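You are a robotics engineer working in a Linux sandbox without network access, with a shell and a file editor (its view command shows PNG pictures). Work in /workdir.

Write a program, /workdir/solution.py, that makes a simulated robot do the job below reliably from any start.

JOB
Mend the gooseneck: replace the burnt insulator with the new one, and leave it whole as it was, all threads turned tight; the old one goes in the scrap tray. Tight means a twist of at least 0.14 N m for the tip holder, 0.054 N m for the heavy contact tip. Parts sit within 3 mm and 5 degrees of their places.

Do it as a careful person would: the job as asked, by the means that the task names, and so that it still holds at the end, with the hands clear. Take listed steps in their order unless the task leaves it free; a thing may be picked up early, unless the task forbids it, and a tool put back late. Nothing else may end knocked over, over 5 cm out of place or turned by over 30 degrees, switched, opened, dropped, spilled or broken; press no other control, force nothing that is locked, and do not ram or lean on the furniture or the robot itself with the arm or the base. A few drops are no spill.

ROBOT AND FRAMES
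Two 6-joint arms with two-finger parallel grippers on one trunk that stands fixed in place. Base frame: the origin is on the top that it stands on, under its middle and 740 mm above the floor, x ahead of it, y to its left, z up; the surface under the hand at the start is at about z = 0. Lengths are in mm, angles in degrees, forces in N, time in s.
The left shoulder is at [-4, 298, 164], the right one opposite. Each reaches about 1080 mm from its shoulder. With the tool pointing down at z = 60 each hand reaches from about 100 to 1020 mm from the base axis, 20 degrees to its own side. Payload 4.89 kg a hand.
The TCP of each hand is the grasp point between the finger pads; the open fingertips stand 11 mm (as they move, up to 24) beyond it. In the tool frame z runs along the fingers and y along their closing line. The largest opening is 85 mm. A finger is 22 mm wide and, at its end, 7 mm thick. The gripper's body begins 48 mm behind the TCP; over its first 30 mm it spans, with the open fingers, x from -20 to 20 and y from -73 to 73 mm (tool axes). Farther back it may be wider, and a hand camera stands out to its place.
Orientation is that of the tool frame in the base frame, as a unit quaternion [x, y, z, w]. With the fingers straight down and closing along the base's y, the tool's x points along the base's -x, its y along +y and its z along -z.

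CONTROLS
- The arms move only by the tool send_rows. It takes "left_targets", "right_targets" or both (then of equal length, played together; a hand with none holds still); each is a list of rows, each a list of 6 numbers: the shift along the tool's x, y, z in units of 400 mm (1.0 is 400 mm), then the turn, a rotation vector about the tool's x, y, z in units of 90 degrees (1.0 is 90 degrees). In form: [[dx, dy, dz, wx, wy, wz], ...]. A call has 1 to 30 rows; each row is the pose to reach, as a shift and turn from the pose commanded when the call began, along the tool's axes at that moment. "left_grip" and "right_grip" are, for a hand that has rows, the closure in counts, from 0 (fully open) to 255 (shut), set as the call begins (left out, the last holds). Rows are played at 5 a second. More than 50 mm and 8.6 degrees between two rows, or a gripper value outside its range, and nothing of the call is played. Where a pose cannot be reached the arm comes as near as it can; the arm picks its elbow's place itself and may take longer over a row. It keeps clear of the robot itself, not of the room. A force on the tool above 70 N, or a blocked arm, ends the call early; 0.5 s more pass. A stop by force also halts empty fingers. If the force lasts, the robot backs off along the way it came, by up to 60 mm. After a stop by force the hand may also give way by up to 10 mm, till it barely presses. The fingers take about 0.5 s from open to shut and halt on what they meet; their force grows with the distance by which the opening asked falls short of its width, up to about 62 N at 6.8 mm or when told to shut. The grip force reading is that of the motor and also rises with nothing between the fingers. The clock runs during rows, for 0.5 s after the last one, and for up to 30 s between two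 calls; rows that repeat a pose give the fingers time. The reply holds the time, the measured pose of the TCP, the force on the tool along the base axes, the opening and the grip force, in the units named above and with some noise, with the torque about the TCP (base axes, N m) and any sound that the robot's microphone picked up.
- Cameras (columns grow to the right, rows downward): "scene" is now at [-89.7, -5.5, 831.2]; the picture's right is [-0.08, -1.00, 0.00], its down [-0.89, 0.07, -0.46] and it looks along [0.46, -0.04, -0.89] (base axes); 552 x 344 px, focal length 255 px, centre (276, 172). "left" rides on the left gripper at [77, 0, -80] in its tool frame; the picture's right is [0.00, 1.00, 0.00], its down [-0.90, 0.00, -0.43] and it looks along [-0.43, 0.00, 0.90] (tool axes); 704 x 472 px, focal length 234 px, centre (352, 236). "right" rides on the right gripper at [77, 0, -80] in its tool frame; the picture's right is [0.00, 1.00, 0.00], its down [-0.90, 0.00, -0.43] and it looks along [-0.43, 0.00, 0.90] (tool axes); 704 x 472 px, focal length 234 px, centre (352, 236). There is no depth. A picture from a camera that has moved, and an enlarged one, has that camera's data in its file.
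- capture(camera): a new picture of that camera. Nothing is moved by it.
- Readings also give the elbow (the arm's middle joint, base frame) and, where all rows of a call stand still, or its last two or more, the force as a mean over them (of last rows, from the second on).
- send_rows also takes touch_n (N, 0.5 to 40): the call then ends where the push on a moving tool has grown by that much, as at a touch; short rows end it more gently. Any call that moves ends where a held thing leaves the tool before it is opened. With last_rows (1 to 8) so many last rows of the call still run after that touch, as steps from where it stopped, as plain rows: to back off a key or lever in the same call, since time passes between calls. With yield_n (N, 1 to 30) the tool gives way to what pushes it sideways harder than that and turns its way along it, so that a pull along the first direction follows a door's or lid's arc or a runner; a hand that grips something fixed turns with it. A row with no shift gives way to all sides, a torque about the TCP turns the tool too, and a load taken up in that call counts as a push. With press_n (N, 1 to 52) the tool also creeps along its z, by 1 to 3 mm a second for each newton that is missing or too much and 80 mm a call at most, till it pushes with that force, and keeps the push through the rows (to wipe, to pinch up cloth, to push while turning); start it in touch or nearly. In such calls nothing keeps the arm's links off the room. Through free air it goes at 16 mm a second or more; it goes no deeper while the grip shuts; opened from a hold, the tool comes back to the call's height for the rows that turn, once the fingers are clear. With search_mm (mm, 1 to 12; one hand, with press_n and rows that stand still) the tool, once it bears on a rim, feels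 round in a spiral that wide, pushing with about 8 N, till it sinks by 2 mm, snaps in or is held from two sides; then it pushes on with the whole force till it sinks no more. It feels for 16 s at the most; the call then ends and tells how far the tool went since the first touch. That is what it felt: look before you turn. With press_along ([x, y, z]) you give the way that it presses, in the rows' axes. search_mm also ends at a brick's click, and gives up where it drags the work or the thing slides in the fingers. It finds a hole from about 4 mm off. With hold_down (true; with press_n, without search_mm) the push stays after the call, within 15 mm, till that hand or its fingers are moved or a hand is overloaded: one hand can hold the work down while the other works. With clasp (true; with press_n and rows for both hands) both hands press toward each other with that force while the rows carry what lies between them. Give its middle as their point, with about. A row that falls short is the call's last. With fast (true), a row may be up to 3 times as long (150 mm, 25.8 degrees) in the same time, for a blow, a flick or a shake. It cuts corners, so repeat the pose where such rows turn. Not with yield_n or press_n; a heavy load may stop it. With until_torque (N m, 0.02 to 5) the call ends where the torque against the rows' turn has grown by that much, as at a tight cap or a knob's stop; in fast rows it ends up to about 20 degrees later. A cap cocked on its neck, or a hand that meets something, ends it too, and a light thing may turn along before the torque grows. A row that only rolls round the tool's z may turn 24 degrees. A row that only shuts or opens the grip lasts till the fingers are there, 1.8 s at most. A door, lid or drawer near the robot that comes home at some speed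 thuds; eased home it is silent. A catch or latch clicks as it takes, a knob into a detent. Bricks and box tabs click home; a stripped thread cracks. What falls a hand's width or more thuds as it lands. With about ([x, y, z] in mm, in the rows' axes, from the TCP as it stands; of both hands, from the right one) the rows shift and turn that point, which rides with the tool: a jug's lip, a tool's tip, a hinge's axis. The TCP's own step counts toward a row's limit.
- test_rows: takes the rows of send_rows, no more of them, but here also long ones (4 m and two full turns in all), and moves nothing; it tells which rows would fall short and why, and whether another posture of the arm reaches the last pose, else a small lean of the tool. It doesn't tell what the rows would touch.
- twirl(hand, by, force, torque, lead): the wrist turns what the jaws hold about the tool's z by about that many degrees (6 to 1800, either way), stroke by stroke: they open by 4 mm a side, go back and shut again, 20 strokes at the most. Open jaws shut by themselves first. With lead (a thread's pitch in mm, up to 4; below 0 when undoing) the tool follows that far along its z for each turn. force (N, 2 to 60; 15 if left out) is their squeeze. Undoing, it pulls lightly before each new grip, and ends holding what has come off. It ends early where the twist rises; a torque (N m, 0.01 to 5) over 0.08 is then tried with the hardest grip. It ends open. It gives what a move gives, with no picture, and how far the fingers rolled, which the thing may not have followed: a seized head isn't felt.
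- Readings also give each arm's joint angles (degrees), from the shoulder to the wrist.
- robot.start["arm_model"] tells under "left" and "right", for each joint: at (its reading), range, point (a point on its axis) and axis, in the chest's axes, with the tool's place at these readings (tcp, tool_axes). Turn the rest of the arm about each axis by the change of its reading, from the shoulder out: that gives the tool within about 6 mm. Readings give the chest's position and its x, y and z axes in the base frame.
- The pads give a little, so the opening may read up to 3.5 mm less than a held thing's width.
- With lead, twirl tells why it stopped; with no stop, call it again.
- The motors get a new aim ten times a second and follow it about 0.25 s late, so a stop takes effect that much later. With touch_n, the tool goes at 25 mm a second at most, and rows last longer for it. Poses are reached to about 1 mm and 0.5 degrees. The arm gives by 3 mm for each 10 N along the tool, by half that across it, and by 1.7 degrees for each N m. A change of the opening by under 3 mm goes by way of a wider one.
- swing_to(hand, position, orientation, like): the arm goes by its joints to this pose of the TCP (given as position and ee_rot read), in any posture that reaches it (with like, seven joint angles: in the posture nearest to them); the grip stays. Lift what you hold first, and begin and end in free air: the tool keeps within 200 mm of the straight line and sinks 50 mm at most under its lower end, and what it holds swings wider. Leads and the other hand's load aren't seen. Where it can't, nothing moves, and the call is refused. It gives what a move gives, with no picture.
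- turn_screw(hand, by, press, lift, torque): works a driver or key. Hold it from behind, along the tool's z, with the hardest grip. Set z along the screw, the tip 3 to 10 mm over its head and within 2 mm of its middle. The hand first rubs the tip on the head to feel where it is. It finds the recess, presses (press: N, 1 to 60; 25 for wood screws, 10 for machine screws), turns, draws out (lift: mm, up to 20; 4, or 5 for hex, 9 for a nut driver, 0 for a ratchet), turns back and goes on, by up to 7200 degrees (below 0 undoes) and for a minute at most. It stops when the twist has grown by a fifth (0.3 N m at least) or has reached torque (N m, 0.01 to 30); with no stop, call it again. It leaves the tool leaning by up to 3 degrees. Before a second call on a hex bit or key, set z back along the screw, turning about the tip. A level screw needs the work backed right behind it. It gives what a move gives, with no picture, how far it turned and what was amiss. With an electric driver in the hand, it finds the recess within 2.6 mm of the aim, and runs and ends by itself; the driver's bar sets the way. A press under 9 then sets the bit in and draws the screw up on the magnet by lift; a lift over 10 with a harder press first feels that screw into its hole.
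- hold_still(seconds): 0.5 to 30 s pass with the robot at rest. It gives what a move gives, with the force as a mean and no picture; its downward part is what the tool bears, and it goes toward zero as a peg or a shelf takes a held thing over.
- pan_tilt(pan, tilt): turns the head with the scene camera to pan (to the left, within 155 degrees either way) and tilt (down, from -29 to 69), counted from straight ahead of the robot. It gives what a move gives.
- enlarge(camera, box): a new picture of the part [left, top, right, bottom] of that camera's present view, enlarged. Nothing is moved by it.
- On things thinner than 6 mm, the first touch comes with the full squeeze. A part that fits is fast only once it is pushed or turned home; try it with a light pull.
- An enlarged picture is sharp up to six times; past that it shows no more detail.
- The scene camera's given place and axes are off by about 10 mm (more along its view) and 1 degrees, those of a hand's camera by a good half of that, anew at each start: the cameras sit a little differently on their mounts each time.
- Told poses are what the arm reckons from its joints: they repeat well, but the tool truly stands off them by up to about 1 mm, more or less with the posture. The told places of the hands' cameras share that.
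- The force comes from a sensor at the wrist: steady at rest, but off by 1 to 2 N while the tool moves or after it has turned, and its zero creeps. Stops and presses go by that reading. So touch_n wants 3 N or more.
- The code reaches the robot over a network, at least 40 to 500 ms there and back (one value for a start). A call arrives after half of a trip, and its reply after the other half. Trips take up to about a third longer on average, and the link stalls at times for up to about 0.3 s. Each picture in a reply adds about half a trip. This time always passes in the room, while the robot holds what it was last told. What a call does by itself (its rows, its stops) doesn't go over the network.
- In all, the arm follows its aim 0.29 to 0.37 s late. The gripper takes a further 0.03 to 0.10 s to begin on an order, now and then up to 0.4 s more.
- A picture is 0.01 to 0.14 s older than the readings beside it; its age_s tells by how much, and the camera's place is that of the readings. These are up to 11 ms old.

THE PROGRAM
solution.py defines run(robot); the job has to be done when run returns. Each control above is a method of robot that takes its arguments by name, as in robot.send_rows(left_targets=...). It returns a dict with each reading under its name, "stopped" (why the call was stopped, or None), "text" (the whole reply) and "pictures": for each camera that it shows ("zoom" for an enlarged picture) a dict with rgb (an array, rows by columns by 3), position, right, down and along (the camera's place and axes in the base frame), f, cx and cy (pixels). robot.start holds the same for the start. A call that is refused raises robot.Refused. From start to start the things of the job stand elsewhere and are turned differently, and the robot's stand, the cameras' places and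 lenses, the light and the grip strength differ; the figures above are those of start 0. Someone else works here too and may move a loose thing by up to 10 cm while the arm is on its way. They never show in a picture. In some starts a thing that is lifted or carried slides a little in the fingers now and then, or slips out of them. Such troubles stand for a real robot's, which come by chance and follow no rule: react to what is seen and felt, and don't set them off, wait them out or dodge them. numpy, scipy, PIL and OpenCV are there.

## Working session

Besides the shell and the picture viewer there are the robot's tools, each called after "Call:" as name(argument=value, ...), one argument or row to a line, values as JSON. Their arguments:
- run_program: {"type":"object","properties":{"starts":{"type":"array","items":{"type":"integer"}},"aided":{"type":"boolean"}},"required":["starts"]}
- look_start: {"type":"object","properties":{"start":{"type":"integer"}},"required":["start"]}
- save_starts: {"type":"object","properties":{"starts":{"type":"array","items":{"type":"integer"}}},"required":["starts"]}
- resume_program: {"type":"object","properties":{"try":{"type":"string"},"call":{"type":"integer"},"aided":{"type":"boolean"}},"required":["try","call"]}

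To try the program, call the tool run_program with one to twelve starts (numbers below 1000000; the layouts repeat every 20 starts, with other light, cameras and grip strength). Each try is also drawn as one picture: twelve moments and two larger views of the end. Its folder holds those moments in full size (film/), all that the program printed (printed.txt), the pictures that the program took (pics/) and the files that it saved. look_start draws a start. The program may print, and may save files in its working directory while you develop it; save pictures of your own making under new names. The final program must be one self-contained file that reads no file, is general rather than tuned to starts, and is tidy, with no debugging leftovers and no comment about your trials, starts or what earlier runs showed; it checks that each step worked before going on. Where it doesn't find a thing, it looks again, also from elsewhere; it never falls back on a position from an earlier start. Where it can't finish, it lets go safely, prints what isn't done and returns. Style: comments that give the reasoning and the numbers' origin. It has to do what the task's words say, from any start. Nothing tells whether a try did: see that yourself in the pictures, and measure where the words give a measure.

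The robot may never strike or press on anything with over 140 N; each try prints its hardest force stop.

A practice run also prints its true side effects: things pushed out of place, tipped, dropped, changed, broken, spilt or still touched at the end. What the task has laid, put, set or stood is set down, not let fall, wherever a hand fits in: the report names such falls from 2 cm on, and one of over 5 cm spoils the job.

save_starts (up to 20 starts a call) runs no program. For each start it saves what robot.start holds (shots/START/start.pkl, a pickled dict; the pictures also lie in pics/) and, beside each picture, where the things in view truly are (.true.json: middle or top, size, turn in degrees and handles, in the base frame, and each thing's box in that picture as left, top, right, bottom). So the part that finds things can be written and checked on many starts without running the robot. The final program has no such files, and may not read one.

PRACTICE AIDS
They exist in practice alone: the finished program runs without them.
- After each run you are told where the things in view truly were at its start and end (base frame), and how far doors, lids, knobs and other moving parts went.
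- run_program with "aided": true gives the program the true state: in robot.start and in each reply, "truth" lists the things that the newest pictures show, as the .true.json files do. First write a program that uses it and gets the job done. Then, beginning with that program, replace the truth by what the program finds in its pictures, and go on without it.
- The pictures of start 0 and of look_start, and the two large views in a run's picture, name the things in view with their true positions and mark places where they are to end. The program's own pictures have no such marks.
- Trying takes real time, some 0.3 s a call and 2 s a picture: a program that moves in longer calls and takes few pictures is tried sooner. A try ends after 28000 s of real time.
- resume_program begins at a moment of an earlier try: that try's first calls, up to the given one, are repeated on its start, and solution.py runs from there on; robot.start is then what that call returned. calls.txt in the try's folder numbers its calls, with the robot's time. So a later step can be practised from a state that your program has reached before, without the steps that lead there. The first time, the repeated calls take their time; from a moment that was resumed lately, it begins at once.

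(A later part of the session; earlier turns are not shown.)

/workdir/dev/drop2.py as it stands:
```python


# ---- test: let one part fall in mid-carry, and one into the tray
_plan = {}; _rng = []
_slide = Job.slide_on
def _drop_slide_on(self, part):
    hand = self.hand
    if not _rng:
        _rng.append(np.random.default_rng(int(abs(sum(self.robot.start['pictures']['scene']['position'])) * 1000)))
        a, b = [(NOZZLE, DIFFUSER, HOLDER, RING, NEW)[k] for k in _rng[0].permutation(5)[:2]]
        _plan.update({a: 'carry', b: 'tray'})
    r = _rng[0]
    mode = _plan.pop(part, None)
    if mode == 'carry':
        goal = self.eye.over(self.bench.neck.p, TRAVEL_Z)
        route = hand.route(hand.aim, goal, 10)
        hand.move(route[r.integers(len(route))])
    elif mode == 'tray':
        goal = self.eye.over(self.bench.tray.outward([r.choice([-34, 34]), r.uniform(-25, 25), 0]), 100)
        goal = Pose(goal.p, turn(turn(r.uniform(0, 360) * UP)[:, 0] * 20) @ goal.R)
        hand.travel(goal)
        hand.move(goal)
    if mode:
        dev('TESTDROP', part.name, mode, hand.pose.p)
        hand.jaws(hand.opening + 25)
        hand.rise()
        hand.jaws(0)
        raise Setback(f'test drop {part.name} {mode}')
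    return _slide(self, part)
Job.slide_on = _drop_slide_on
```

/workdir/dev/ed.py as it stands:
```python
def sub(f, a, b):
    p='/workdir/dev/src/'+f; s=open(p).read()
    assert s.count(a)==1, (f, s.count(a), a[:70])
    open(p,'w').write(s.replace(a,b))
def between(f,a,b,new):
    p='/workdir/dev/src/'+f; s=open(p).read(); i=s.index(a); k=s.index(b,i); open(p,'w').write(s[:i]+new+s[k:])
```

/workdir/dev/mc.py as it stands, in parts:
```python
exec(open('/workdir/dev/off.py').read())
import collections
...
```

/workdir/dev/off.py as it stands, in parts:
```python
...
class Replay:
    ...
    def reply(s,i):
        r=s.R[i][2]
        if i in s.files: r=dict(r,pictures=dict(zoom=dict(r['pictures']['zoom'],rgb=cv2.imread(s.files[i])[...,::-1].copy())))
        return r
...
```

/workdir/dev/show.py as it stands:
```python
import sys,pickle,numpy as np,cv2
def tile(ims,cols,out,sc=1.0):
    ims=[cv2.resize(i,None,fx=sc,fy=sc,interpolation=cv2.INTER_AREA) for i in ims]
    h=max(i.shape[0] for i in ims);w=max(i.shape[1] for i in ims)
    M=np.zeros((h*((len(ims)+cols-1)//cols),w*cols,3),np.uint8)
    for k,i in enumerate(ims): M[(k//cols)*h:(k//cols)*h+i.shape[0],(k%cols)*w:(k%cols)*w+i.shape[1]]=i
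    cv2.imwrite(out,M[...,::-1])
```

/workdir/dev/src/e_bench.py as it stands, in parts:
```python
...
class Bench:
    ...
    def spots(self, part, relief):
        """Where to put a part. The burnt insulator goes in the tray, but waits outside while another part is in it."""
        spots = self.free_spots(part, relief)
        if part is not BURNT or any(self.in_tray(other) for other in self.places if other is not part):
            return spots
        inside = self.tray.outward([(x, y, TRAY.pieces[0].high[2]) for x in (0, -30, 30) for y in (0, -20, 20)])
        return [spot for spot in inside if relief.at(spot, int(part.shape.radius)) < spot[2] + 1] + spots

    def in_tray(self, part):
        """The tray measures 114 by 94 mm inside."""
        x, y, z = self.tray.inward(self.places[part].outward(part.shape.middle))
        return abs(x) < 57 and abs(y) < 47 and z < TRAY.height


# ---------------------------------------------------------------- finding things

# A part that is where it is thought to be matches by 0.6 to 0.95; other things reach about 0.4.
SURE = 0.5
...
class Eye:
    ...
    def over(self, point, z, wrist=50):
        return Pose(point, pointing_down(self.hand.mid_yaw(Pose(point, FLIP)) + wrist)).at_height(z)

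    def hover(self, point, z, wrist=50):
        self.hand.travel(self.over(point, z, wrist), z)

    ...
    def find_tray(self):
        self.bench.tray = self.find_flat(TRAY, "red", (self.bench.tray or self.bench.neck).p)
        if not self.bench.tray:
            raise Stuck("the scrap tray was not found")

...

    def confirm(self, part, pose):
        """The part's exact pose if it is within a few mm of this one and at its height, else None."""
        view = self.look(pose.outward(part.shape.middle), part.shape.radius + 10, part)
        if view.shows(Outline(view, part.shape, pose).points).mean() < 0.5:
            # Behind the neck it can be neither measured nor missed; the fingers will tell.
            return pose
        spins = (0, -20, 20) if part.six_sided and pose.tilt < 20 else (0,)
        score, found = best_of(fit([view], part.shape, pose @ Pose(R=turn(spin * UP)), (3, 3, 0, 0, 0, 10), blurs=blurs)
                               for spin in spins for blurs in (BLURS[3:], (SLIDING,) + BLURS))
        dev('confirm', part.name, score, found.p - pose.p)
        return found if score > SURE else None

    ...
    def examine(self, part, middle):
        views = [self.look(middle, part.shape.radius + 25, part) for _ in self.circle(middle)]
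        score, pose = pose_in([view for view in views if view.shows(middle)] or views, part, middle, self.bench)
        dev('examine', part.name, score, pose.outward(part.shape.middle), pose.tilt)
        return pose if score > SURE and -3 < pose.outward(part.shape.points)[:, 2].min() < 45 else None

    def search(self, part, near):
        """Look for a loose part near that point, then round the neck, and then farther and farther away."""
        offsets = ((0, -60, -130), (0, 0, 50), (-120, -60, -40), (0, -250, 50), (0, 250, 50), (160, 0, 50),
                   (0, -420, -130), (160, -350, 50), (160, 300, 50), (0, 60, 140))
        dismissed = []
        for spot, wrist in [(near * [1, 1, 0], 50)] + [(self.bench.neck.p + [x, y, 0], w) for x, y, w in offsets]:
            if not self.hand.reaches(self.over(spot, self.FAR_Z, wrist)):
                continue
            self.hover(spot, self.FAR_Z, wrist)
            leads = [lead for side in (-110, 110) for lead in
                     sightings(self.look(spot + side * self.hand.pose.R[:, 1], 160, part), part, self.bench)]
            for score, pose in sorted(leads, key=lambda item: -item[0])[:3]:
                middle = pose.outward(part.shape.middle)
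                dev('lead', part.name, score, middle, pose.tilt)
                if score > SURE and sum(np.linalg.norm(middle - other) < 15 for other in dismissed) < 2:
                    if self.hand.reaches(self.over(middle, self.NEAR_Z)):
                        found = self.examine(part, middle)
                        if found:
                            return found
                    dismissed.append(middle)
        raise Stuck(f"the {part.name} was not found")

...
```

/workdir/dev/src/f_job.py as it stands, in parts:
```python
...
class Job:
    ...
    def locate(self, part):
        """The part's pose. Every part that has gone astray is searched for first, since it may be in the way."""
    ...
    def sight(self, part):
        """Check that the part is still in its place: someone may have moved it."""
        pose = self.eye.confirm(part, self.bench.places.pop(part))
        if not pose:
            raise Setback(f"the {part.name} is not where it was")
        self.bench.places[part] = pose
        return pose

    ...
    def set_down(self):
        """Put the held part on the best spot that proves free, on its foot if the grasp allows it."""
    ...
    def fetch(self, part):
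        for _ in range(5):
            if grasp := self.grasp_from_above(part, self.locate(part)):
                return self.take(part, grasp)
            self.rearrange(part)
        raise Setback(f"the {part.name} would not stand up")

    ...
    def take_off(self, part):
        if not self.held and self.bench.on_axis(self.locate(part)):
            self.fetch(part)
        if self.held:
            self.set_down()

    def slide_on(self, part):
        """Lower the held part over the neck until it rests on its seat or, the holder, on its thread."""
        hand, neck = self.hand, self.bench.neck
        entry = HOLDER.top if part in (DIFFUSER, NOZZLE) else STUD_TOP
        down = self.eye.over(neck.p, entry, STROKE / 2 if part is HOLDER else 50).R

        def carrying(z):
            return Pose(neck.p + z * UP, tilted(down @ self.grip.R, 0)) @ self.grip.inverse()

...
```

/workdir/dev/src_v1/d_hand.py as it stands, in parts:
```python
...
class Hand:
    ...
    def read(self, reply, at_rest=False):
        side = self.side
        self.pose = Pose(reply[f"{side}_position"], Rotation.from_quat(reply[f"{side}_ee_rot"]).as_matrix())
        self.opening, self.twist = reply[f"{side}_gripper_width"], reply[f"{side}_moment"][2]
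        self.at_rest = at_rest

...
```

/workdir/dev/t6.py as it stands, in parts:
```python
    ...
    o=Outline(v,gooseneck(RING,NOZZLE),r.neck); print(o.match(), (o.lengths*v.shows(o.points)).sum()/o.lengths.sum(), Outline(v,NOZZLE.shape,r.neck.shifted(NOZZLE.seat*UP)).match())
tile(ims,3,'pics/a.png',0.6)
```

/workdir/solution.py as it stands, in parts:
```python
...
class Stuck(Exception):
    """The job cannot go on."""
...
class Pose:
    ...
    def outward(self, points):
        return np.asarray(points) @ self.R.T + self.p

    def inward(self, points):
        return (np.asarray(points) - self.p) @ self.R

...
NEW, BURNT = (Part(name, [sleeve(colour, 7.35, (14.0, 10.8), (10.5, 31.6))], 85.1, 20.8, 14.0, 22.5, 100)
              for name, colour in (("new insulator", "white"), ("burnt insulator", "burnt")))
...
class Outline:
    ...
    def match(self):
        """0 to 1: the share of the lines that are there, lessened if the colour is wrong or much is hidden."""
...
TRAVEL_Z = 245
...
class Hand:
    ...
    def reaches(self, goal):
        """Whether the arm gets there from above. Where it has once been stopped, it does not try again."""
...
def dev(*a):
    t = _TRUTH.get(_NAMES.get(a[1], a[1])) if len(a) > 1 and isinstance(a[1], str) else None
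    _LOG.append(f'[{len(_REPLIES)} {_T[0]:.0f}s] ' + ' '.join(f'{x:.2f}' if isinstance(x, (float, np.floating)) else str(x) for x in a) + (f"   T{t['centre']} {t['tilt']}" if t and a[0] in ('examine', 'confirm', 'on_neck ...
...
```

```bash
cd /workdir && for s in 60 64 66 70; do echo == $s; awk '/TESTDROP.*tray/{f=1} f' runs/024_start$s/log.txt | grep -v -E "flat|on_neck|drift" | head -22 | cut -c1-150; done; for s in 61 63 69 73; do echo == $s; awk '/TESTDROP.*tray/{f=1} f' runs/024_start$s/log.txt | grep -E "lead|examine|confirm|nudge|closed|STEP" | awk '/STEP/{exit} 1'| cut -c1-130; done
```

```text
== 60
[331 431s] TESTDROP seat ring tray [334.5  34.8  99.7]
[334 434s] PRINT Setback: test drop seat ring tray
[352 456s] lead seat ring 0.63 [270.28 284.06  15.6 ] 86.64   T[341.0, 20.0, 9.0] 0
[362 469s] examine seat ring 0.50 [266.14 292.86 -10.63] 81.59   T[341.0, 20.0, 9.0] 0
[362 469s] lead seat ring 0.58 [288.28 315.33  15.6 ] 96.68   T[341.0, 20.0, 9.0] 0
[373 485s] examine seat ring 0.43 [285.54 323.76 -12.96] 76.88   T[341.0, 20.0, 9.0] 0
[373 485s] lead seat ring 0.57 [341.46 264.86  15.6 ] 91.18   T[341.0, 20.0, 9.0] 0
[384 502s] examine seat ring 0.42 [347.23 282.3  -12.32] 88.76   T[341.0, 20.0, 9.0] 0
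[390 509s] lead seat ring 0.63 [ 418.75 -285.73   15.6 ] 84.26   T[341.0, 20.0, 9.0] 0
[401 526s] examine seat ring 0.29 [ 412.35 -297.71    1.76] 70.91   T[341.0, 20.0, 9.0] 0
[401 526s] lead seat ring 0.58 [ 105.39 -470.46   15.6 ] 89.35   T[341.0, 20.0, 9.0] 0
[402 526s] lead seat ring 0.57 [ 105.82 -469.99   15.6 ] 89.41   T[341.0, 20.0, 9.0] 0
[409 535s] lead seat ring 0.65 [275.55 -10.74  15.6 ] 100.03   T[341.0, 20.0, 9.0] 0
[419 547s] examine seat ring 0.23 [261.71 -14.1   10.88] 85.04   T[341.0, 20.0, 9.0] 0
[419 547s] lead seat ring 0.55 [321.46 -11.9   15.6 ] 101.33   T[341.0, 20.0, 9.0] 0
[430 563s] examine seat ring 0.28 [327.12 -12.21  35.26] 81.56   T[341.0, 20.0, 9.0] 0
[430 563s] lead seat ring 0.55 [345.61  23.29   8.8 ] 3.19   T[341.0, 20.0, 9.0] 0
[441 579s] examine seat ring 0.39 [341.27  20.34   8.8 ] 0.00   T[341.0, 20.0, 9.0] 0
[447 586s] lead seat ring 0.77 [-38.05 -17.22  15.6 ] 89.54   T[341.0, 20.0, 9.0] 0
[448 586s] lead seat ring 0.76 [ -7.29 -23.64  15.6 ] 94.76   T[341.0, 20.0, 9.0] 0
[449 586s] lead seat ring 0.75 [-41.68 -16.5   15.6 ] 89.47   T[341.0, 20.0, 9.0] 0
[455 592s] lead seat ring 0.45 [ 490.05 -264.08   15.6 ] 88.18   T[341.0, 20.0, 9.0] 0
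== 64
[486 674s] TESTDROP nozzle tray [217.7   5.8  99.7]
[489 678s] PRINT Setback: test drop nozzle tray
[507 700s] lead nozzle 0.50 [222.71 -22.6   40.05] 0.57   T[221.0, -23.0, 40.0] 0
[517 714s] examine nozzle 0.43 [222.18 -22.58  40.05] 0.00   T[221.0, -23.0, 40.0] 0
[517 714s] lead nozzle 0.49 [222.68 -22.61  40.05] 0.59   T[221.0, -23.0, 40.0] 0
[517 714s] lead nozzle 0.49 [222.68 -22.61  40.05] 0.59   T[221.0, -23.0, 40.0] 0
[523 720s] lead nozzle 0.56 [221.41 -21.8   40.05] 0.38   T[221.0, -23.0, 40.0] 0
[534 737s] examine nozzle 0.44 [222.39 -22.5   40.05] 0.00   T[221.0, -23.0, 40.0] 0
[534 737s] lead nozzle 0.53 [221.65 -22.07  40.05] 0.64   T[221.0, -23.0, 40.0] 0
[534 737s] lead nozzle 0.52 [221.54 -21.93  40.05] 0.49   T[221.0, -23.0, 40.0] 0
[540 746s] lead nozzle 0.53 [222.63 -22.15  40.05] 0.50   T[221.0, -23.0, 40.0] 0
[540 746s] lead nozzle 0.53 [222.67 -22.07  40.05] 0.39   T[221.0, -23.0, 40.0] 0
[540 746s] lead nozzle 0.49 [222.61 -22.14  40.05] 0.51   T[221.0, -23.0, 40.0] 0
[545 752s] lead nozzle 0.29 [ 476.67 -226.17   14.  ] 90.66   T[221.0, -23.0, 40.0] 0
[545 752s] lead nozzle 0.27 [ 476.62 -226.09   14.  ] 90.43   T[221.0, -23.0, 40.0] 0
[545 752s] lead nozzle 0.25 [ 476.93 -222.96   14.  ] 91.93   T[221.0, -23.0, 40.0] 0
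[551 760s] lead nozzle 0.49 [ 462.91 -267.77   14.  ] 89.50   T[221.0, -23.0, 40.0] 0
[551 760s] lead nozzle 0.46 [222.3  -22.81  40.05] 0.41   T[221.0, -23.0, 40.0] 0
[551 760s] lead nozzle 0.46 [222.3  -22.81  40.05] 0.41   T[221.0, -23.0, 40.0] 0
[556 767s] lead nozzle 0.29 [ 425.47 -207.26   14.  ] 92.07   T[221.0, -23.0, 40.0] 0
[556 767s] lead nozzle 0.29 [ 425.5  -207.25   14.  ] 92.05   T[221.0, -23.0, 40.0] 0
[556 767s] lead nozzle 0.29 [ 425.5  -207.25   14.  ] 92.05   T[221.0, -23.0, 40.0] 0
== 66
[464 689s] TESTDROP gas diffuser tray [266.4  80.7  99.7]
[467 693s] PRINT Setback: test drop gas diffuser tray
[485 717s] lead gas diffuser 0.98 [255.45  88.36  13.3 ] 7.75   T[254.0, 88.0, 14.0] 180
[495 730s] examine gas diffuser 0.61 [255.67  86.8   14.72] 13.89   T[254.0, 88.0, 14.0] 180
[496 730s] confirm burnt insulator 0.68 [-0.19  0.07 -0.  ]   T[300.0, 89.0, 20.0] 0
[503 746s] confirm gas diffuser 0.41 [0.27 0.77 0.  ]   T[254.0, 88.0, 14.0] 180
[503 746s] PRINT Setback: the gas diffuser is not where it was
[522 772s] lead gas diffuser 0.98 [255.43  88.14  13.3 ] 7.52   T[254.0, 88.0, 14.0] 180
[532 785s] examine gas diffuser 0.59 [252.02  86.58  14.13] 14.52   T[254.0, 88.0, 14.0] 180
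[533 785s] confirm burnt insulator 0.67 [0.03 0.24 0.  ]   T[300.0, 89.0, 20.0] 0
[540 802s] confirm gas diffuser 0.38 [0.51 0.29 0.  ]   T[254.0, 88.0, 14.0] 180
[540 802s] PRINT Setback: the gas diffuser is not where it was
[559 828s] lead gas diffuser 0.98 [255.15  88.11  13.3 ] 7.78   T[254.0, 88.0, 14.0] 180
[569 841s] examine gas diffuser 0.55 [253.89  87.77  13.3 ] 0.00   T[254.0, 88.0, 14.0] 180
[570 841s] confirm burnt insulator 0.68 [ 0.02 -0.18  0.  ]   T[300.0, 89.0, 20.0] 0
[577 859s] confirm gas diffuser 0.51 [0.15 0.05 0.  ]   T[254.0, 88.0, 14.0] 180
[581 864s] confirm gas diffuser 0.45 [-0.01  0.01  0.  ]   T[254.0, 88.0, 14.0] 180
[581 864s] PRINT Setback: the gas diffuser is not where it was
[600 890s] lead gas diffuser 0.97 [255.25  88.37  13.3 ] 8.04   T[254.0, 88.0, 14.0] 180
[610 902s] examine gas diffuser 0.60 [255.81  86.83  14.78] 14.51   T[254.0, 88.0, 14.0] 180
[611 902s] confirm burnt insulator 0.68 [-0.05  0.04  0.  ]   T[300.0, 89.0, 20.0] 0
[618 919s] confirm gas diffuser 0.37 [0.02 0.39 0.  ]   T[254.0, 88.0, 14.0] 180
== 70
[225 372s] TESTDROP new insulator tray [216.5  28.6  99.6]
[228 377s] PRINT Setback: test drop new insulator tray
[246 403s] lead new insulator 0.65 [226.66  23.81  19.8 ] 176.90   T[228.0, 23.0, 25.0] 28
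[256 423s] examine new insulator 0.70 [227.65  22.68  24.72] 28.25   T[228.0, 23.0, 25.0] 28
[257 423s] confirm burnt insulator 0.61 [1.07 0.64 0.  ]   T[252.0, 41.0, 20.0] 0
[264 441s] confirm new insulator 0.47 [-0.02 -0.57  0.  ]   T[228.0, 23.0, 25.0] 28
[264 441s] PRINT Setback: the new insulator is not where it was
[283 472s] lead new insulator 0.67 [227.    24.46  19.8 ] 176.36   T[228.0, 23.0, 25.0] 28
[293 490s] examine new insulator 0.68 [227.63  22.43  24.86] 28.40   T[228.0, 23.0, 25.0] 28
[294 490s] confirm burnt insulator 0.60 [-0.05 -0.31  0.  ]   T[252.0, 41.0, 20.0] 0
[301 508s] confirm new insulator 0.49 [-0.17 -0.39  0.  ]   T[228.0, 23.0, 25.0] 28
[301 508s] PRINT Setback: the new insulator is not where it was
[320 540s] lead new insulator 0.66 [226.81  24.38  19.8 ] 176.43   T[228.0, 23.0, 25.0] 28
[330 559s] examine new insulator 0.69 [227.59  22.63  25.12] 28.13   T[228.0, 23.0, 25.0] 28
[331 559s] confirm burnt insulator 0.61 [-0.12  0.13  0.  ]   T[252.0, 41.0, 20.0] 0
[338 575s] confirm new insulator 0.53 [-0.81 -0.73  0.  ]   T[228.0, 23.0, 25.0] 28
[342 581s] confirm new insulator 0.36 [0.25 0.31 0.  ]   T[228.0, 23.0, 25.0] 28
[342 581s] PRINT Setback: the new insulator is not where it was
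[361 611s] lead new insulator 0.67 [227.34  24.32  19.8 ] 175.58   T[228.0, 23.0, 25.0] 28
[371 631s] examine new insulator 0.70 [227.57  22.59  24.72] 28.38   T[228.0, 23.0, 25.0] 28
[372 631s] confirm burnt insulator 0.61 [0.08 0.13 0.  ]   T[252.0, 41.0, 20.0] 0
[379 648s] confirm new insulator 0.50 [ 0.06 -0.08  0.  ]   T[228.0, 23.0, 25.0] 28
== 61
[239 328s] lead new insulator 0.94 [317.4   59.29  19.8 ] 0.30   T[317.0, 60.0, 20.0] 0
[249 345s] examine new insulator 0.70 [317.6   59.13  19.8 ] 0.00   T[317.0, 60.0, 20.0] 0
[250 345s] confirm burnt insulator 0.81 [-0.1   0.67  0.  ]   T[299.0, 90.0, 20.0] 0
[257 356s] confirm new insulator 0.75 [0.12 0.1  0.  ]   T[317.0, 60.0, 20.0] 0
[261 361s] confirm new insulator 0.76 [-0.36  0.    0.  ]   T[317.0, 60.0, 20.0] 0
[263 363s] closed new insulator 20.10 [-0.36 -0.13  0.49] -8.63 [ 0.  0. -1.] 0.00 36.80 [-0.    0.   46.31]
== 63
[407 573s] lead gas diffuser 0.77 [304.76 115.27  14.1 ] 91.32   T[305.0, 115.0, 14.0] 90
[417 585s] examine gas diffuser 0.69 [305.02 115.62  13.24] 89.31   T[305.0, 115.0, 14.0] 90
[418 585s] confirm burnt insulator 0.66 [ 0.31 -0.15  0.  ]   T[300.0, 89.0, 20.0] 0
[425 603s] confirm burnt insulator 0.56 [0.08 0.   0.  ]   T[300.0, 89.0, 20.0] 0
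[429 607s] confirm burnt insulator 0.54 [-0.08  0.1   0.  ]   T[300.0, 89.0, 20.0] 0
[431 610s] closed burnt insulator 20.40 [ 0.65 -0.42 -0.32] 106.25 [ 0.  0. -1.] 0.00 36.80 [-0.    0.   38.31]
[456 645s] confirm gas diffuser 0.55 [ 0.32 -0.11  0.  ]   T[305.0, 116.0, 14.0] 90
[460 649s] confirm gas diffuser 0.51 [-0.06 -0.42  0.  ]   T[305.0, 116.0, 14.0] 90
[462 652s] closed gas diffuser 18.70 [0.19 0.28 0.46] -86.89 [0. 1. 0.] 20.01 28.60 [ 8.   -9.3  27.39]
[487 682s] confirm gas diffuser 0.23 [0.53 6.16 0.  ]   T[272.0, -221.0, 23.0] 90
[506 706s] lead gas diffuser 0.82 [ 273.49 -220.21   23.1 ] 91.92   T[272.0, -221.0, 23.0] 90
[516 718s] examine gas diffuser 0.76 [ 271.92 -221.04   22.75] 89.96   T[272.0, -221.0, 23.0] 90
[526 728s] confirm gas diffuser 0.68 [ 0.39 -0.09  0.  ]   T[272.0, -221.0, 23.0] 90
[530 732s] confirm gas diffuser 0.62 [-0.02  0.19  0.  ]   T[272.0, -221.0, 23.0] 90
[532 735s] closed gas diffuser 19.90 [-0.56 -0.08  0.08] -127.76 [ 0.91  0.   -0.42] 24.96 28.20 [-11.21   0.    25.15]
[558 769s] confirm gas diffuser 0.66 [-1.87 -0.36  0.  ]   T[268.0, -230.0, 23.0] 90
[562 773s] confirm gas diffuser 0.67 [-0.03  0.55  0.  ]   T[268.0, -230.0, 23.0] 90
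[564 776s] closed gas diffuser 19.20 [-0.19  0.31 -0.15] 155.26 [ 0.91  0.   -0.42] 25.02 28.20 [-11.21   0.    25.15]
[588 813s] confirm gas diffuser 0.81 [ 0.13 -0.35  0.  ]   T[380.0, -230.0, 23.0] 180
[592 817s] confirm gas diffuser 0.74 [-0.12  0.07  0.  ]   T[380.0, -230.0, 23.0] 180
[594 820s] closed gas diffuser 19.90 [ 0.49 -0.39 -0.44] -2.60 [ 0.  0. -1.] 0.00 36.00 [-0.    0.   26.84]
== 69
[422 654s] lead gas diffuser 0.98 [317.5    0.19  13.3 ] 7.02   T[315.0, 1.0, 14.0] 0
[432 667s] examine gas diffuser 0.70 [314.53  -0.87  14.91] 13.85   T[315.0, 1.0, 14.0] 0
[433 667s] confirm burnt insulator 0.82 [-5.38 -2.24 -0.  ]   T[295.0, -12.0, 20.0] 0
[440 686s] confirm gas diffuser 0.54 [ 0.07 -0.3   0.  ]   T[315.0, 1.0, 14.0] 0
[444 691s] confirm gas diffuser 0.51 [-0.11  0.14  0.  ]   T[315.0, 1.0, 14.0] 0
[446 694s] closed gas diffuser 19.60 [ 0.07 -0.02 -0.22] 64.67 [ 0.  0. -1.] 13.85 28.00 [ 5.    0.   34.84]
== 73
[449 690s] lead nozzle 0.61 [304.56  74.08  18.  ] 91.40   T[305.0, 74.0, 18.0] 90
[459 707s] examine nozzle 0.59 [304.44  74.35  17.29] 90.30   T[305.0, 74.0, 18.0] 90
[460 707s] confirm burnt insulator 0.04 [ 0.47 -4.84  0.  ]   T[327.0, 57.0, 20.0] 0
[477 729s] lead burnt insulator 0.88 [326.69  57.19  19.8 ] 0.25   T[327.0, 57.0, 20.0] 0
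[487 745s] examine burnt insulator 0.76 [326.77  57.2   19.8 ] 0.00   T[327.0, 57.0, 20.0] 0
[494 760s] confirm burnt insulator 0.66 [0.07 0.08 0.  ]   T[327.0, 57.0, 20.0] 0
[498 765s] confirm burnt insulator 0.65 [-0.38  0.24  0.  ]   T[327.0, 57.0, 20.0] 0
[500 768s] closed burnt insulator 20.00 [-0.36 -0.32  0.19] -14.82 [ 0.  0. -1.] 0.00 36.80 [-0.    0.   46.31]
[533 802s] confirm nozzle 0.59 [-0.02 -0.14  0.  ]   T[305.0, 74.0, 18.0] 90
[537 807s] confirm nozzle 0.55 [0.07 0.31 0.  ]   T[305.0, 74.0, 18.0] 90
[539 810s] closed nozzle 26.70 [ 0.38 -0.36 -0.44] 90.64 [ 0.91  0.   -0.42] 25.30 36.00 [-27.07   0.    32.11]
[569 848s] confirm nozzle 0.88 [-0.84  0.22  0.  ]   T[220.0, -110.0, 36.0] 0
[573 854s] confirm nozzle 0.85 [-0.12 -0.07  0.  ]   T[220.0, -110.0, 36.0] 0
[575 858s] closed nozzle 27.50 [ 0.43 -0.25  0.09] 53.65 [ 0.  0. -1.] 0.00 44.00 [-0.   0.  44.4]
```

```bash
cd /workdir && cat > /tmp/v.py <<'EOF'
exec(open('/workdir/dev/off.py').read())
ims=[]
for s,ns in ((60,(435,438,441)),(64,(511,514,517)),(66,(489,492,495,503)),(70,(256,342))):
    r=Replay(f'024_start{s}')
    for n in ns:
        k=max(i for i in r.files if i<n); ims.append(r.reply(k)['pictures']['zoom']['rgb'])
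tile(ims,3,'pics/a.png',0.6)
EOF
python /tmp/v.py
```

```text
(no output)
```

View /workdir/pics/a.png

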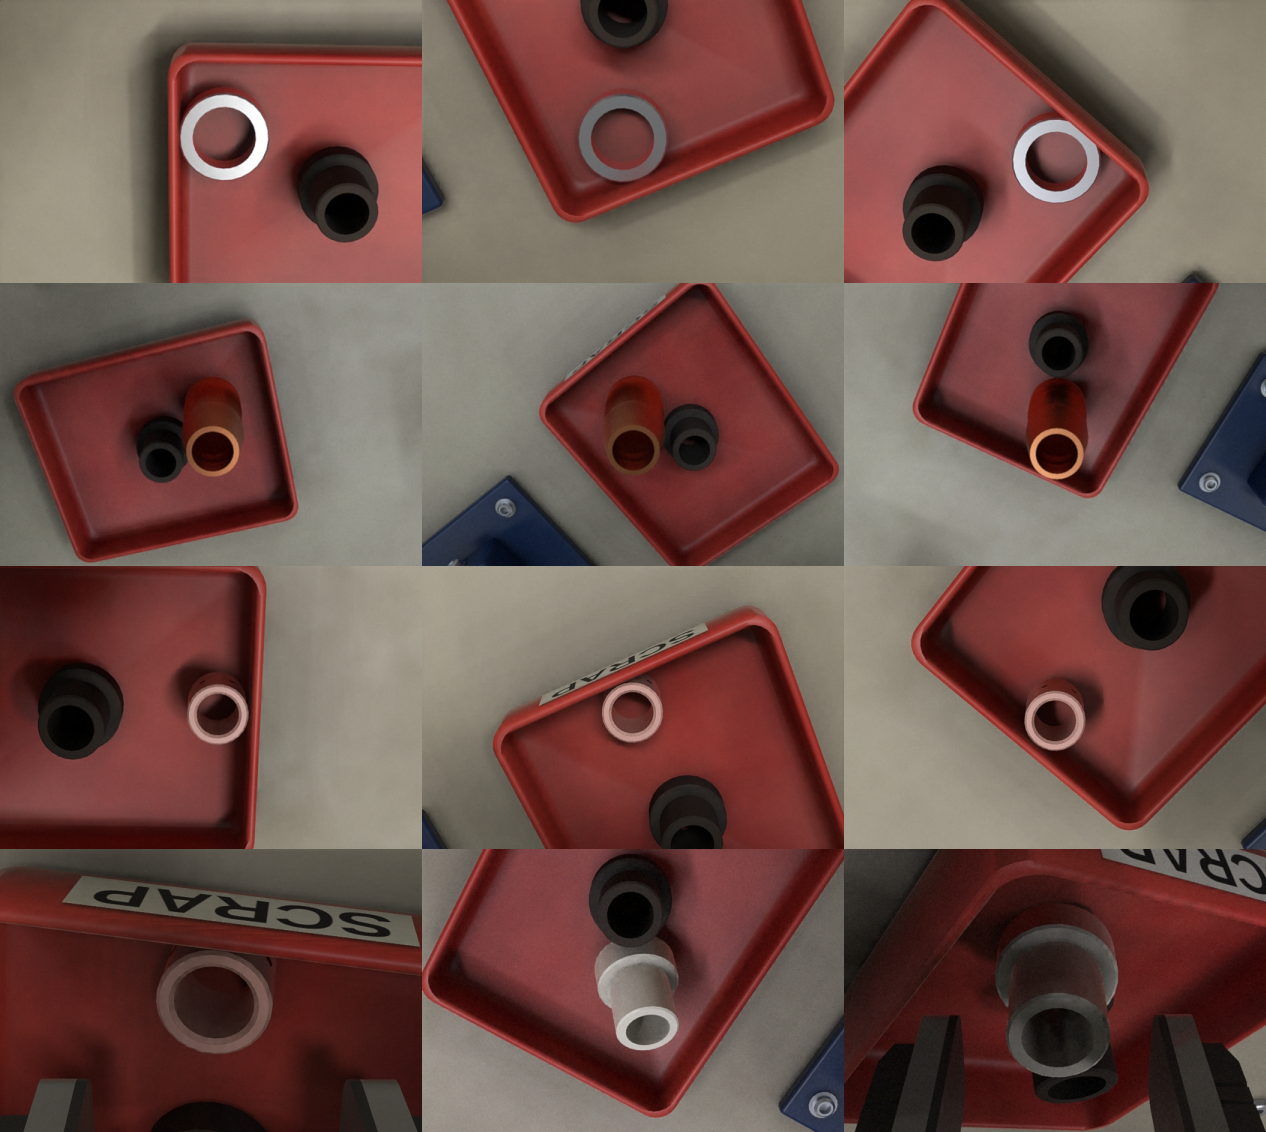

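```bash
cd /workdir && cat > /tmp/e.py <<'EOF'
exec(open('/workdir/dev/ed.py').read())
between('e_bench.py','    def in_tray(self, part):','\n\n# ---------------------------------------------------------------- finding','''    def in_tray(self, part, pose):
        """The tray measures 114 by 94 mm inside."""
        x, y, _ = self.tray.inward(pose.outward(part.shape.middle))
        return abs(x) < 57 and abs(y) < 47
''')
sub('e_bench.py','''        if part is not BURNT or any(self.in_tray(other) for other in self.places if other is not part):
''','''        if part is not BURNT or any(self.in_tray(one, pose) for one, pose in self.places.items() if one is not part):
''')
sub('e_bench.py','''    def confirm(self, part, pose):
''','''    def sure(self, score, part, pose):
        """In the tray a part mirrors the red and is partly behind the walls, which takes a third off its match."""
        return score > SURE * (2 / 3 if self.bench.in_tray(part, pose) else 1)

    def confirm(self, part, pose):
''')
sub('e_bench.py','return found if score > SURE else None','return found if self.sure(score, part, found) else None')
sub('e_bench.py','''        return pose if score > SURE and -3 < pose.outward(part.shape.points)[:, 2].min() < 45 else None
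''','''        # It can rest no lower than the bench and no higher than the stand's block.
        lowest = pose.outward(part.shape.points)[:, 2].min()
        return pose if self.sure(score, part, pose) and -3 < lowest < 45 else None
''')
between('e_bench.py','            for score, pose in sorted(leads, key=lambda item: -item[0])[:3]:','        raise Stuck(f"the {part.name} was not found")','''            # The best four leads get a close look, but no place gets more than two in all.
            examined = []
            for score, pose in sorted(leads, key=lambda item: -item[0]):
                middle = pose.outward(part.shape.middle)
                fresh = len(examined) < 4 and not looks_at(middle, examined) and looks_at(middle, dismissed) < 2
                if fresh and self.sure(score, part, pose) and self.hand.reaches(self.over(middle, self.NEAR_Z)):
                    dev('lead', part.name, score, middle, pose.tilt)
                    if found := self.examine(part, middle):
                        return found
                    examined.append(middle)
            dismissed += examined
''')
sub('e_bench.py','''        offsets = ((0, -60, -130),''','''        def looks_at(point, places):
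            return sum(np.linalg.norm(point - place) < 15 for place in places)

        offsets = ((0, -60, -130),''')
sub('f_job.py','''        if self.held:
            self.set_down()
        self.locate(BURNT)
        if not bench.in_tray(BURNT):
            self.fetch(BURNT)
            self.set_down()
        eye.hover(bench.places[BURNT].p, TRAVEL_Z)
        self.sight(BURNT)
        eye.find_tray()
        if not bench.in_tray(BURNT):
''','''        if not self.held and not bench.in_tray(BURNT, self.locate(BURNT)):
            self.fetch(BURNT)
        if self.held:
            self.set_down()
        eye.hover(self.locate(BURNT).p, TRAVEL_Z)
        pose = self.sight(BURNT)
        eye.find_tray()
        if not bench.in_tray(BURNT, pose):
''')
EOF
python /tmp/e.py; python dev/build.py final; awk 'length>120{print FILENAME": "FNR": "length": "$0}' solution.py; python /tmp/lint.py; python dev/build.py dev dev/drop2.py
```

```text
1652 lines
never used __matmul__
1732 lines
```

Call:
run_program(
  starts=[60,64,66,70,75,76,77,78],
  aided=true,
)

```text
start 60: the program ran to its end; ended at 515 s after 393 calls; force stops 0; side effects: none; picture: runs/025_start60/film.png
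truly, at the start (base frame, mm): new insulator middle [387.0, -167.0, 16.0], turned -149.0 degrees; nozzle seat ring middle [300.0, -100.0, 101.0], turned -90.0 degrees; heavy contact tip middle [300.0, -100.0, 159.0], turned -90.0 degrees; long nozzle middle [300.0, -100.0, 142.0], turned -90.0 degrees; burnt insulator middle [300.0, -100.0, 101.0], turned -90.0 degrees; neck scrap top [300.0, 40.0, 4.0], turned -90.0 degrees; leaflet middle [594.0, -200.0, 133.0], turned -98.0 degrees; knurled nut middle [500.0, 195.0, 8.0], turned -90.0 degrees; rubber spacer middle [445.0, 195.0, 6.0], turned -90.0 degrees; knurled nut middle [500.0, 250.0, 8.0], turned -90.0 degrees; rubber spacer middle [445.0, 250.0, 6.0], turned -90.0 degrees; scrap tray middle [300.0, 40.0, 13.0], turned -90.0 degrees; knurled nut middle [500.0, 305.0, 8.0], turned -90.0 degrees
truly, at the end (base frame, mm): new insulator middle [300.0, -100.0, 101.0], turned -172.0 degrees; nozzle seat ring middle [341.0, 25.0, 9.0], turned -101.0 degrees; heavy contact tip middle [280.0, -220.0, 56.0], turned -30.0 degrees; long nozzle middle [380.0, -240.0, 49.0], turned -90.0 degrees; burnt insulator middle [390.0, -141.0, 16.0], turned 169.0 degrees; neck scrap top [300.0, 40.0, 4.0], turned -90.0 degrees; leaflet middle [594.0, -200.0, 133.0], turned -98.0 degrees; parts board middle [325.0, -250.0, 7.0], turned -90.0 degrees; scrap tray middle [300.0, 40.0, 13.0], turned -90.0 degrees; rubber spacer middle [445.0, 195.0, 6.0], turned -90.0 degrees; knurled nut middle [500.0, 195.0, 8.0], turned -90.0 degrees
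Setback: the new insulator is not where it was
Setback: test drop new insulator carry
Setback: test drop seat ring tray
Traceback (most recent call last):
  File "solution.py", line 1698, in run
    try: _run(_Rec(robot))
         ~~~~^^^^^^^^^^^^^
  File "solution.py", line 1663, in run
    job.persist(*step)
    ~~~~~~~~~~~^^^^^^^
  File "solution.py", line 1640, in persist
    return step(*parts)
  File "solution.py", line 1575, in put_on
    self.fetch(part)
    ~~~~~~~~~~^^^^^^
  File "solution.py", line 1447, in fetch
    self.rearrange(part)
    ~~~~~~~~~~~~~~^^^^^^
  File "solution.py", line 1439, in rearrange
    if not any(map(self.nudge, crowd)):
           ~~~^^^^^^^^^^^^^^^^^^^^^^^^
  File "solution.py", line 1415, in nudge
    pushes = sorted(self.pushes(part, self.bench.places[part]), key=lambda item: item[0])
  File "solution.py", line 1267, in pushes
    penalty += 10 / room + lean / 30 + higher / 5 + yaw % 90 / 45 - way @ best_way
                                       ^^^^^^
NameError: name 'higher' is not defined

start 64: the program ran to its end; ended at 711 s after 502 calls; force stops 0; side effects: none; picture: runs/025_start64/film.png
truly, at the start (base frame, mm): new insulator middle [147.0, -195.0, 16.0], turned -27.0 degrees; nozzle seat ring middle [250.0, -150.0, 101.0], turned -90.0 degrees; heavy contact tip middle [250.0, -150.0, 159.0], turned -90.0 degrees; long nozzle middle [250.0, -150.0, 142.0], turned -90.0 degrees; burnt insulator middle [250.0, -150.0, 101.0], turned -90.0 degrees; neck scrap top [250.0, -10.0, 4.0], turned -90.0 degrees; leaflet middle [502.0, -114.0, 133.0], turned -90.0 degrees; knurled nut middle [450.0, 145.0, 8.0], turned -90.0 degrees; scrap tray middle [250.0, -10.0, 13.0], turned -90.0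 degrees; rubber spacer middle [395.0, 145.0, 6.0], turned -90.0 degrees
truly, at the end (base frame, mm): new insulator middle [250.0, -150.0, 101.0], turned -14.0 degrees; nozzle seat ring middle [250.0, -149.0, 101.0], turned -87.0 degrees; heavy contact tip middle [250.0, -150.0, 159.0], turned 16.0 degrees; long nozzle middle [250.0, -150.0, 142.0], turned -142.0 degrees; burnt insulator middle [251.0, -10.0, 20.0], turned -79.0 degrees; neck scrap top [250.0, -10.0, 4.0], turned -90.0 degrees; leaflet middle [502.0, -114.0, 133.0], turned -90.0 degrees; scrap tray middle [250.0, -10.0, 13.0], turned -90.0 degrees; parts board middle [275.0, -300.0, 7.0], turned -90.0 degrees
Setback: test drop tip holder carry
Setback: test drop nozzle tray
The gooseneck is mended and the burnt insulator is in the scrap tray.

start 66: the program ran to its end; ended at 1196 s after 818 calls; force stops 0; side effects: none; picture: runs/025_start66/film.png
truly, at the start (base frame, mm): new insulator middle [306.0, -97.0, 24.0], turned 145.0 degrees; nozzle seat ring middle [300.0, -50.0, 101.0], turned -90.0 degrees; heavy contact tip middle [300.0, -50.0, 159.0], turned -90.0 degrees; long nozzle middle [300.0, -50.0, 142.0], turned -90.0 degrees; neck scrap top [300.0, 90.0, 4.0], turned -90.0 degrees; knurled nut middle [500.0, 245.0, 8.0], turned -90.0 degrees; knurled nut middle [500.0, 300.0, 8.0], turned -90.0 degrees; rubber spacer middle [445.0, 245.0, 6.0], turned -90.0 degrees; rubber spacer middle [445.0, 300.0, 6.0], turned -90.0 degrees; knurled nut middle [500.0, 355.0, 8.0], turned -90.0 degrees; rubber spacer middle [445.0, 355.0, 6.0], turned -90.0 degrees; knurled nut middle [500.0, 410.0, 8.0], turned -90.0 degrees; leaflet middle [584.0, -94.0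, 133.0], turned -101.0 degrees; rubber spacer middle [445.0, 410.0, 6.0], turned -90.0 degrees; fan guard middle [315.0, 325.0, 9.0], turned -90.0 degrees; scrap tray middle [300.0, 90.0, 13.0], turned -90.0 degrees
truly, at the end (base frame, mm): new insulator middle [300.0, -50.0, 101.0], turned -105.0 degrees; nozzle seat ring middle [300.0, -50.0, 101.0], turned -99.0 degrees; heavy contact tip middle [300.0, -50.0, 159.0], turned 26.0 degrees; long nozzle middle [300.0, -50.0, 142.0], turned -88.0 degrees; burnt insulator middle [299.0, 91.0, 20.0], turned -103.0 degrees; neck scrap top [300.0, 90.0, 4.0], turned -90.0 degrees; scrap tray middle [300.0, 90.0, 13.0], turned -90.0 degrees; parts board middle [325.0, -200.0, 7.0], turned -90.0 degrees; leaflet middle [584.0, -94.0, 133.0], turned -101.0 degrees
Setback: test drop new insulator carry
Setback: test drop gas diffuser tray
Setback: the gas diffuser is not where it was
Setback: stopped in row 2 (left hand): the held thing left the tool; the commanded pose is now the measured one
Setback: the gas diffuser is not where it was
The gooseneck is mended and the burnt insulator is in the scrap tray.

start 70: the program ran to its end; ended at 971 s after 575 calls; force stops 0; side effects: none; picture: runs/025_start70/film.png
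truly, at the start (base frame, mm): new insulator middle [318.0, -98.0, 16.0], turned 41.0 degrees; nozzle seat ring middle [250.0, -100.0, 101.0], turned -90.0 degrees; heavy contact tip middle [250.0, -100.0, 159.0], turned -90.0 degrees; long nozzle middle [250.0, -100.0, 142.0], turned -90.0 degrees; burnt insulator middle [250.0, -100.0, 101.0], turned -90.0 degrees; neck scrap top [250.0, 40.0, 4.0], turned -90.0 degrees; leaflet middle [540.0, -229.0, 133.0], turned -85.0 degrees; rubber spacer middle [395.0, 195.0, 6.0], turned -90.0 degrees; knurled nut middle [450.0, 195.0, 8.0], turned -90.0 degrees; scrap tray middle [250.0, 40.0, 13.0], turned -90.0 degrees
truly, at the end (base frame, mm): new insulator middle [250.0, -100.0, 101.0], turned 157.0 degrees; nozzle seat ring middle [250.0, -100.0, 101.0], turned 59.0 degrees; heavy contact tip middle [250.0, -100.0, 159.0], turned 17.0 degrees; long nozzle middle [250.0, -100.0, 142.0], turned -76.0 degrees; burnt insulator middle [254.0, 42.0, 20.0], turned -82.0 degrees; neck scrap top [250.0, 40.0, 4.0], turned -90.0 degrees; scrap tray middle [250.0, 40.0, 13.0], turned -90.0 degrees; parts board middle [275.0, -250.0, 7.0], turned -90.0 degrees; leaflet middle [541.0, -229.0, 133.0], turned -85.0 degrees
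Setback: the new insulator is not where it was
Setback: test drop new insulator tray
Setback: test drop seat ring carry
The gooseneck is mended and the burnt insulator is in the scrap tray.

start 75: the program ran to its end; ended at 1175 s after 672 calls; force stops 0; side effects: none; picture: runs/025_start75/film.png
truly, at the start (base frame, mm): new insulator middle [154.0, -161.0, 16.0], turned -168.0 degrees; nozzle seat ring middle [250.0, -50.0, 101.0], turned -90.0 degrees; long nozzle middle [250.0, -50.0, 142.0], turned -90.0 degrees; burnt insulator middle [250.0, -50.0, 101.0], turned -90.0 degrees; neck scrap top [250.0, 90.0, 4.0], turned -90.0 degrees; leaflet middle [514.0, -123.0, 133.0], turned -85.0 degrees; knurled nut middle [450.0, 245.0, 8.0], turned -90.0 degrees; rubber spacer middle [395.0, 245.0, 6.0], turned -90.0 degrees; knurled nut middle [450.0, 300.0, 8.0], turned -90.0 degrees; rubber spacer middle [395.0, 300.0, 6.0], turned -90.0 degrees; scrap tray middle [250.0, 90.0, 13.0], turned -90.0 degrees; knurled nut middle [450.0, 355.0, 8.0], turned -90.0 degrees; parts board middle [275.0, -200.0, 7.0], turned -90.0 degrees
truly, at the end (base frame, mm): new insulator middle [250.0, -50.0, 101.0], turned -152.0 degrees; nozzle seat ring middle [250.0, -50.0, 101.0], turned -160.0 degrees; heavy contact tip middle [250.0, -50.0, 159.0], turned 22.0 degrees; long nozzle middle [251.0, -50.0, 142.0], turned 125.0 degrees; burnt insulator middle [251.0, 91.0, 20.0], turned -90.0 degrees; neck scrap top [249.0, 93.0, 4.0], turned -90.0 degrees; scrap tray middle [249.0, 93.0, 13.0], turned -90.0 degrees; parts board middle [275.0, -200.0, 7.0], turned -90.0 degrees; leaflet middle [514.0, -123.0, 133.0], turned -85.0 degrees
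Setback: test drop seat ring tray
Setback: test drop nozzle carry
Setback: the nozzle is not where it was
The gooseneck is mended and the burnt insulator is in the scrap tray.

start 76: the program ran to its end; ended at 1070 s after 634 calls; force stops 0; side effects: none; picture: runs/025_start76/film.png
truly, at the start (base frame, mm): new insulator middle [178.0, -62.0, 16.0], turned -34.0 degrees; nozzle seat ring middle [250.0, -100.0, 101.0], turned -90.0 degrees; long nozzle middle [250.0, -100.0, 142.0], turned -90.0 degrees; burnt insulator middle [250.0, -100.0, 101.0], turned -90.0 degrees; neck scrap top [250.0, 40.0, 4.0], turned -90.0 degrees; leaflet middle [535.0, -86.0, 133.0], turned -84.0 degrees; knurled nut middle [450.0, 195.0, 8.0], turned -90.0 degrees; rubber spacer middle [395.0, 195.0, 6.0], turned -90.0 degrees; knurled nut middle [450.0, 250.0, 8.0], turned -90.0 degrees; rubber spacer middle [395.0, 250.0, 6.0], turned -90.0 degrees; knurled nut middle [450.0, 305.0, 8.0], turned -90.0 degrees; rubber spacer middle [395.0, 305.0, 6.0], turned -90.0 degrees; scrap tray middle [250.0, 40.0, 13.0], turned -90.0 degrees
truly, at the end (base frame, mm): new insulator middle [250.0, -100.0, 101.0], turned -51.0 degrees; nozzle seat ring middle [250.0, -100.0, 101.0], turned -96.0 degrees; heavy contact tip middle [250.0, -100.0, 159.0], turned 78.0 degrees; long nozzle middle [251.0, -100.0, 142.0], turned -63.0 degrees; burnt insulator middle [220.0, 42.0, 20.0], turned -70.0 degrees; neck scrap top [250.0, 40.0, 4.0], turned -90.0 degrees; scrap tray middle [250.0, 40.0, 13.0], turned -90.0 degrees; parts board middle [277.0, -257.0, 7.0], turned -93.0 degrees; leaflet middle [535.0, -86.0, 133.0], turned -84.0 degrees
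Setback: test drop tip holder tray
Setback: test drop nozzle carry
The gooseneck is mended and the burnt insulator is in the scrap tray.

start 77: the program ran to its end; ended at 891 s after 563 calls; force stops 0; side effects: none; picture: runs/025_start77/film.png
truly, at the start (base frame, mm): new insulator middle [278.0, -139.0, 24.0], turned 51.0 degrees; nozzle seat ring middle [250.0, -100.0, 101.0], turned -90.0 degrees; heavy contact tip middle [250.0, -100.0, 159.0], turned -90.0 degrees; long nozzle middle [250.0, -100.0, 142.0], turned -90.0 degrees; burnt insulator middle [250.0, -100.0, 101.0], turned -90.0 degrees; neck scrap top [250.0, 40.0, 4.0], turned -90.0 degrees; leaflet middle [526.0, -95.0, 133.0], turned -100.0 degrees
truly, at the end (base frame, mm): new insulator middle [250.0, -100.0, 101.0], turned 72.0 degrees; nozzle seat ring middle [250.0, -100.0, 101.0], turned -96.0 degrees; heavy contact tip middle [250.0, -100.0, 159.0], turned 16.0 degrees; long nozzle middle [250.0, -101.0, 142.0], turned 39.0 degrees; burnt insulator middle [250.0, 39.0, 20.0], turned -75.0 degrees; neck scrap top [250.0, 40.0, 4.0], turned -90.0 degrees; scrap tray middle [250.0, 40.0, 13.0], turned -90.0 degrees; parts board middle [275.0, -250.0, 7.0], turned -90.0 degrees; leaflet middle [526.0, -95.0, 133.0], turned -100.0 degrees
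Setback: test drop gas diffuser carry
Setback: test drop nozzle tray
The gooseneck is mended and the burnt insulator is in the scrap tray.

start 78: the program ran to its end; ended at 488 s after 270 calls; force stops 0; side effects: none; picture: runs/025_start78/film.png
truly, at the start (base frame, mm): new insulator middle [176.0, -144.0, 16.0], turned 68.0 degrees; nozzle seat ring middle [250.0, -100.0, 101.0], turned -90.0 degrees; heavy contact tip middle [250.0, -100.0, 159.0], turned -90.0 degrees; long nozzle middle [250.0, -100.0, 142.0], turned -90.0 degrees; burnt insulator middle [250.0, -100.0, 101.0], turned -90.0 degrees; neck scrap top [250.0, 40.0, 4.0], turned -90.0 degrees; leaflet middle [541.0, -75.0, 133.0], turned -81.0 degrees; parts board middle [275.0, -250.0, 7.0], turned -90.0 degrees; knurled nut middle [450.0, 195.0, 8.0], turned -90.0 degrees
truly, at the end (base frame, mm): new insulator middle [176.0, -144.0, 16.0], turned 68.0 degrees; nozzle seat ring middle [249.0, -102.0, 117.0], turned -79.0 degrees; gas diffuser middle [280.0, -270.0, 23.0], turned -79.0 degrees; long nozzle middle [330.0, -221.0, 49.0], turned -78.0 degrees; burnt insulator middle [250.0, -99.0, 101.0], turned -90.0 degrees; neck scrap top [250.0, 40.0, 4.0], turned -90.0 degrees; scrap tray middle [250.0, 40.0, 13.0], turned -90.0 degrees; parts board middle [275.0, -250.0, 7.0], turned -90.0 degrees; leaflet middle [541.0, -75.0, 133.0], turned -81.0 degrees; rubber spacer middle [395.0, 195.0, 6.0], turned -90.0 degrees; knurled nut middle [450.0, 195.0, 8.0], turned -90.0 degrees; fan guard middle [265.0, 275.0, 9.0], turned -90.0 degrees; rubber spacer middle [395.0, 250.0, 6.0], turned -90.0 degrees
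Setback: stopped in row 1 (left hand): the held thing left the tool; the commanded pose is now the measured one
Setback: the seat ring is not where it was
Setback: the seat ring is not where it was
Setback: the seat ring is not where it was
Setback: the seat ring is not where it was
Setback: the seat ring is not where it was
Setback: the seat ring is not where it was
Setback: the seat ring is not where it was
Stopped: one step went wrong again and again. Not done: take off the seat ring; take off the burnt insulator; put on the new insulator; put on the seat ring; put on the tip holder; tighten the contact tip; put on the gas diffuser; put on the nozzle; see that the burnt insulator is in the scrap tray
```

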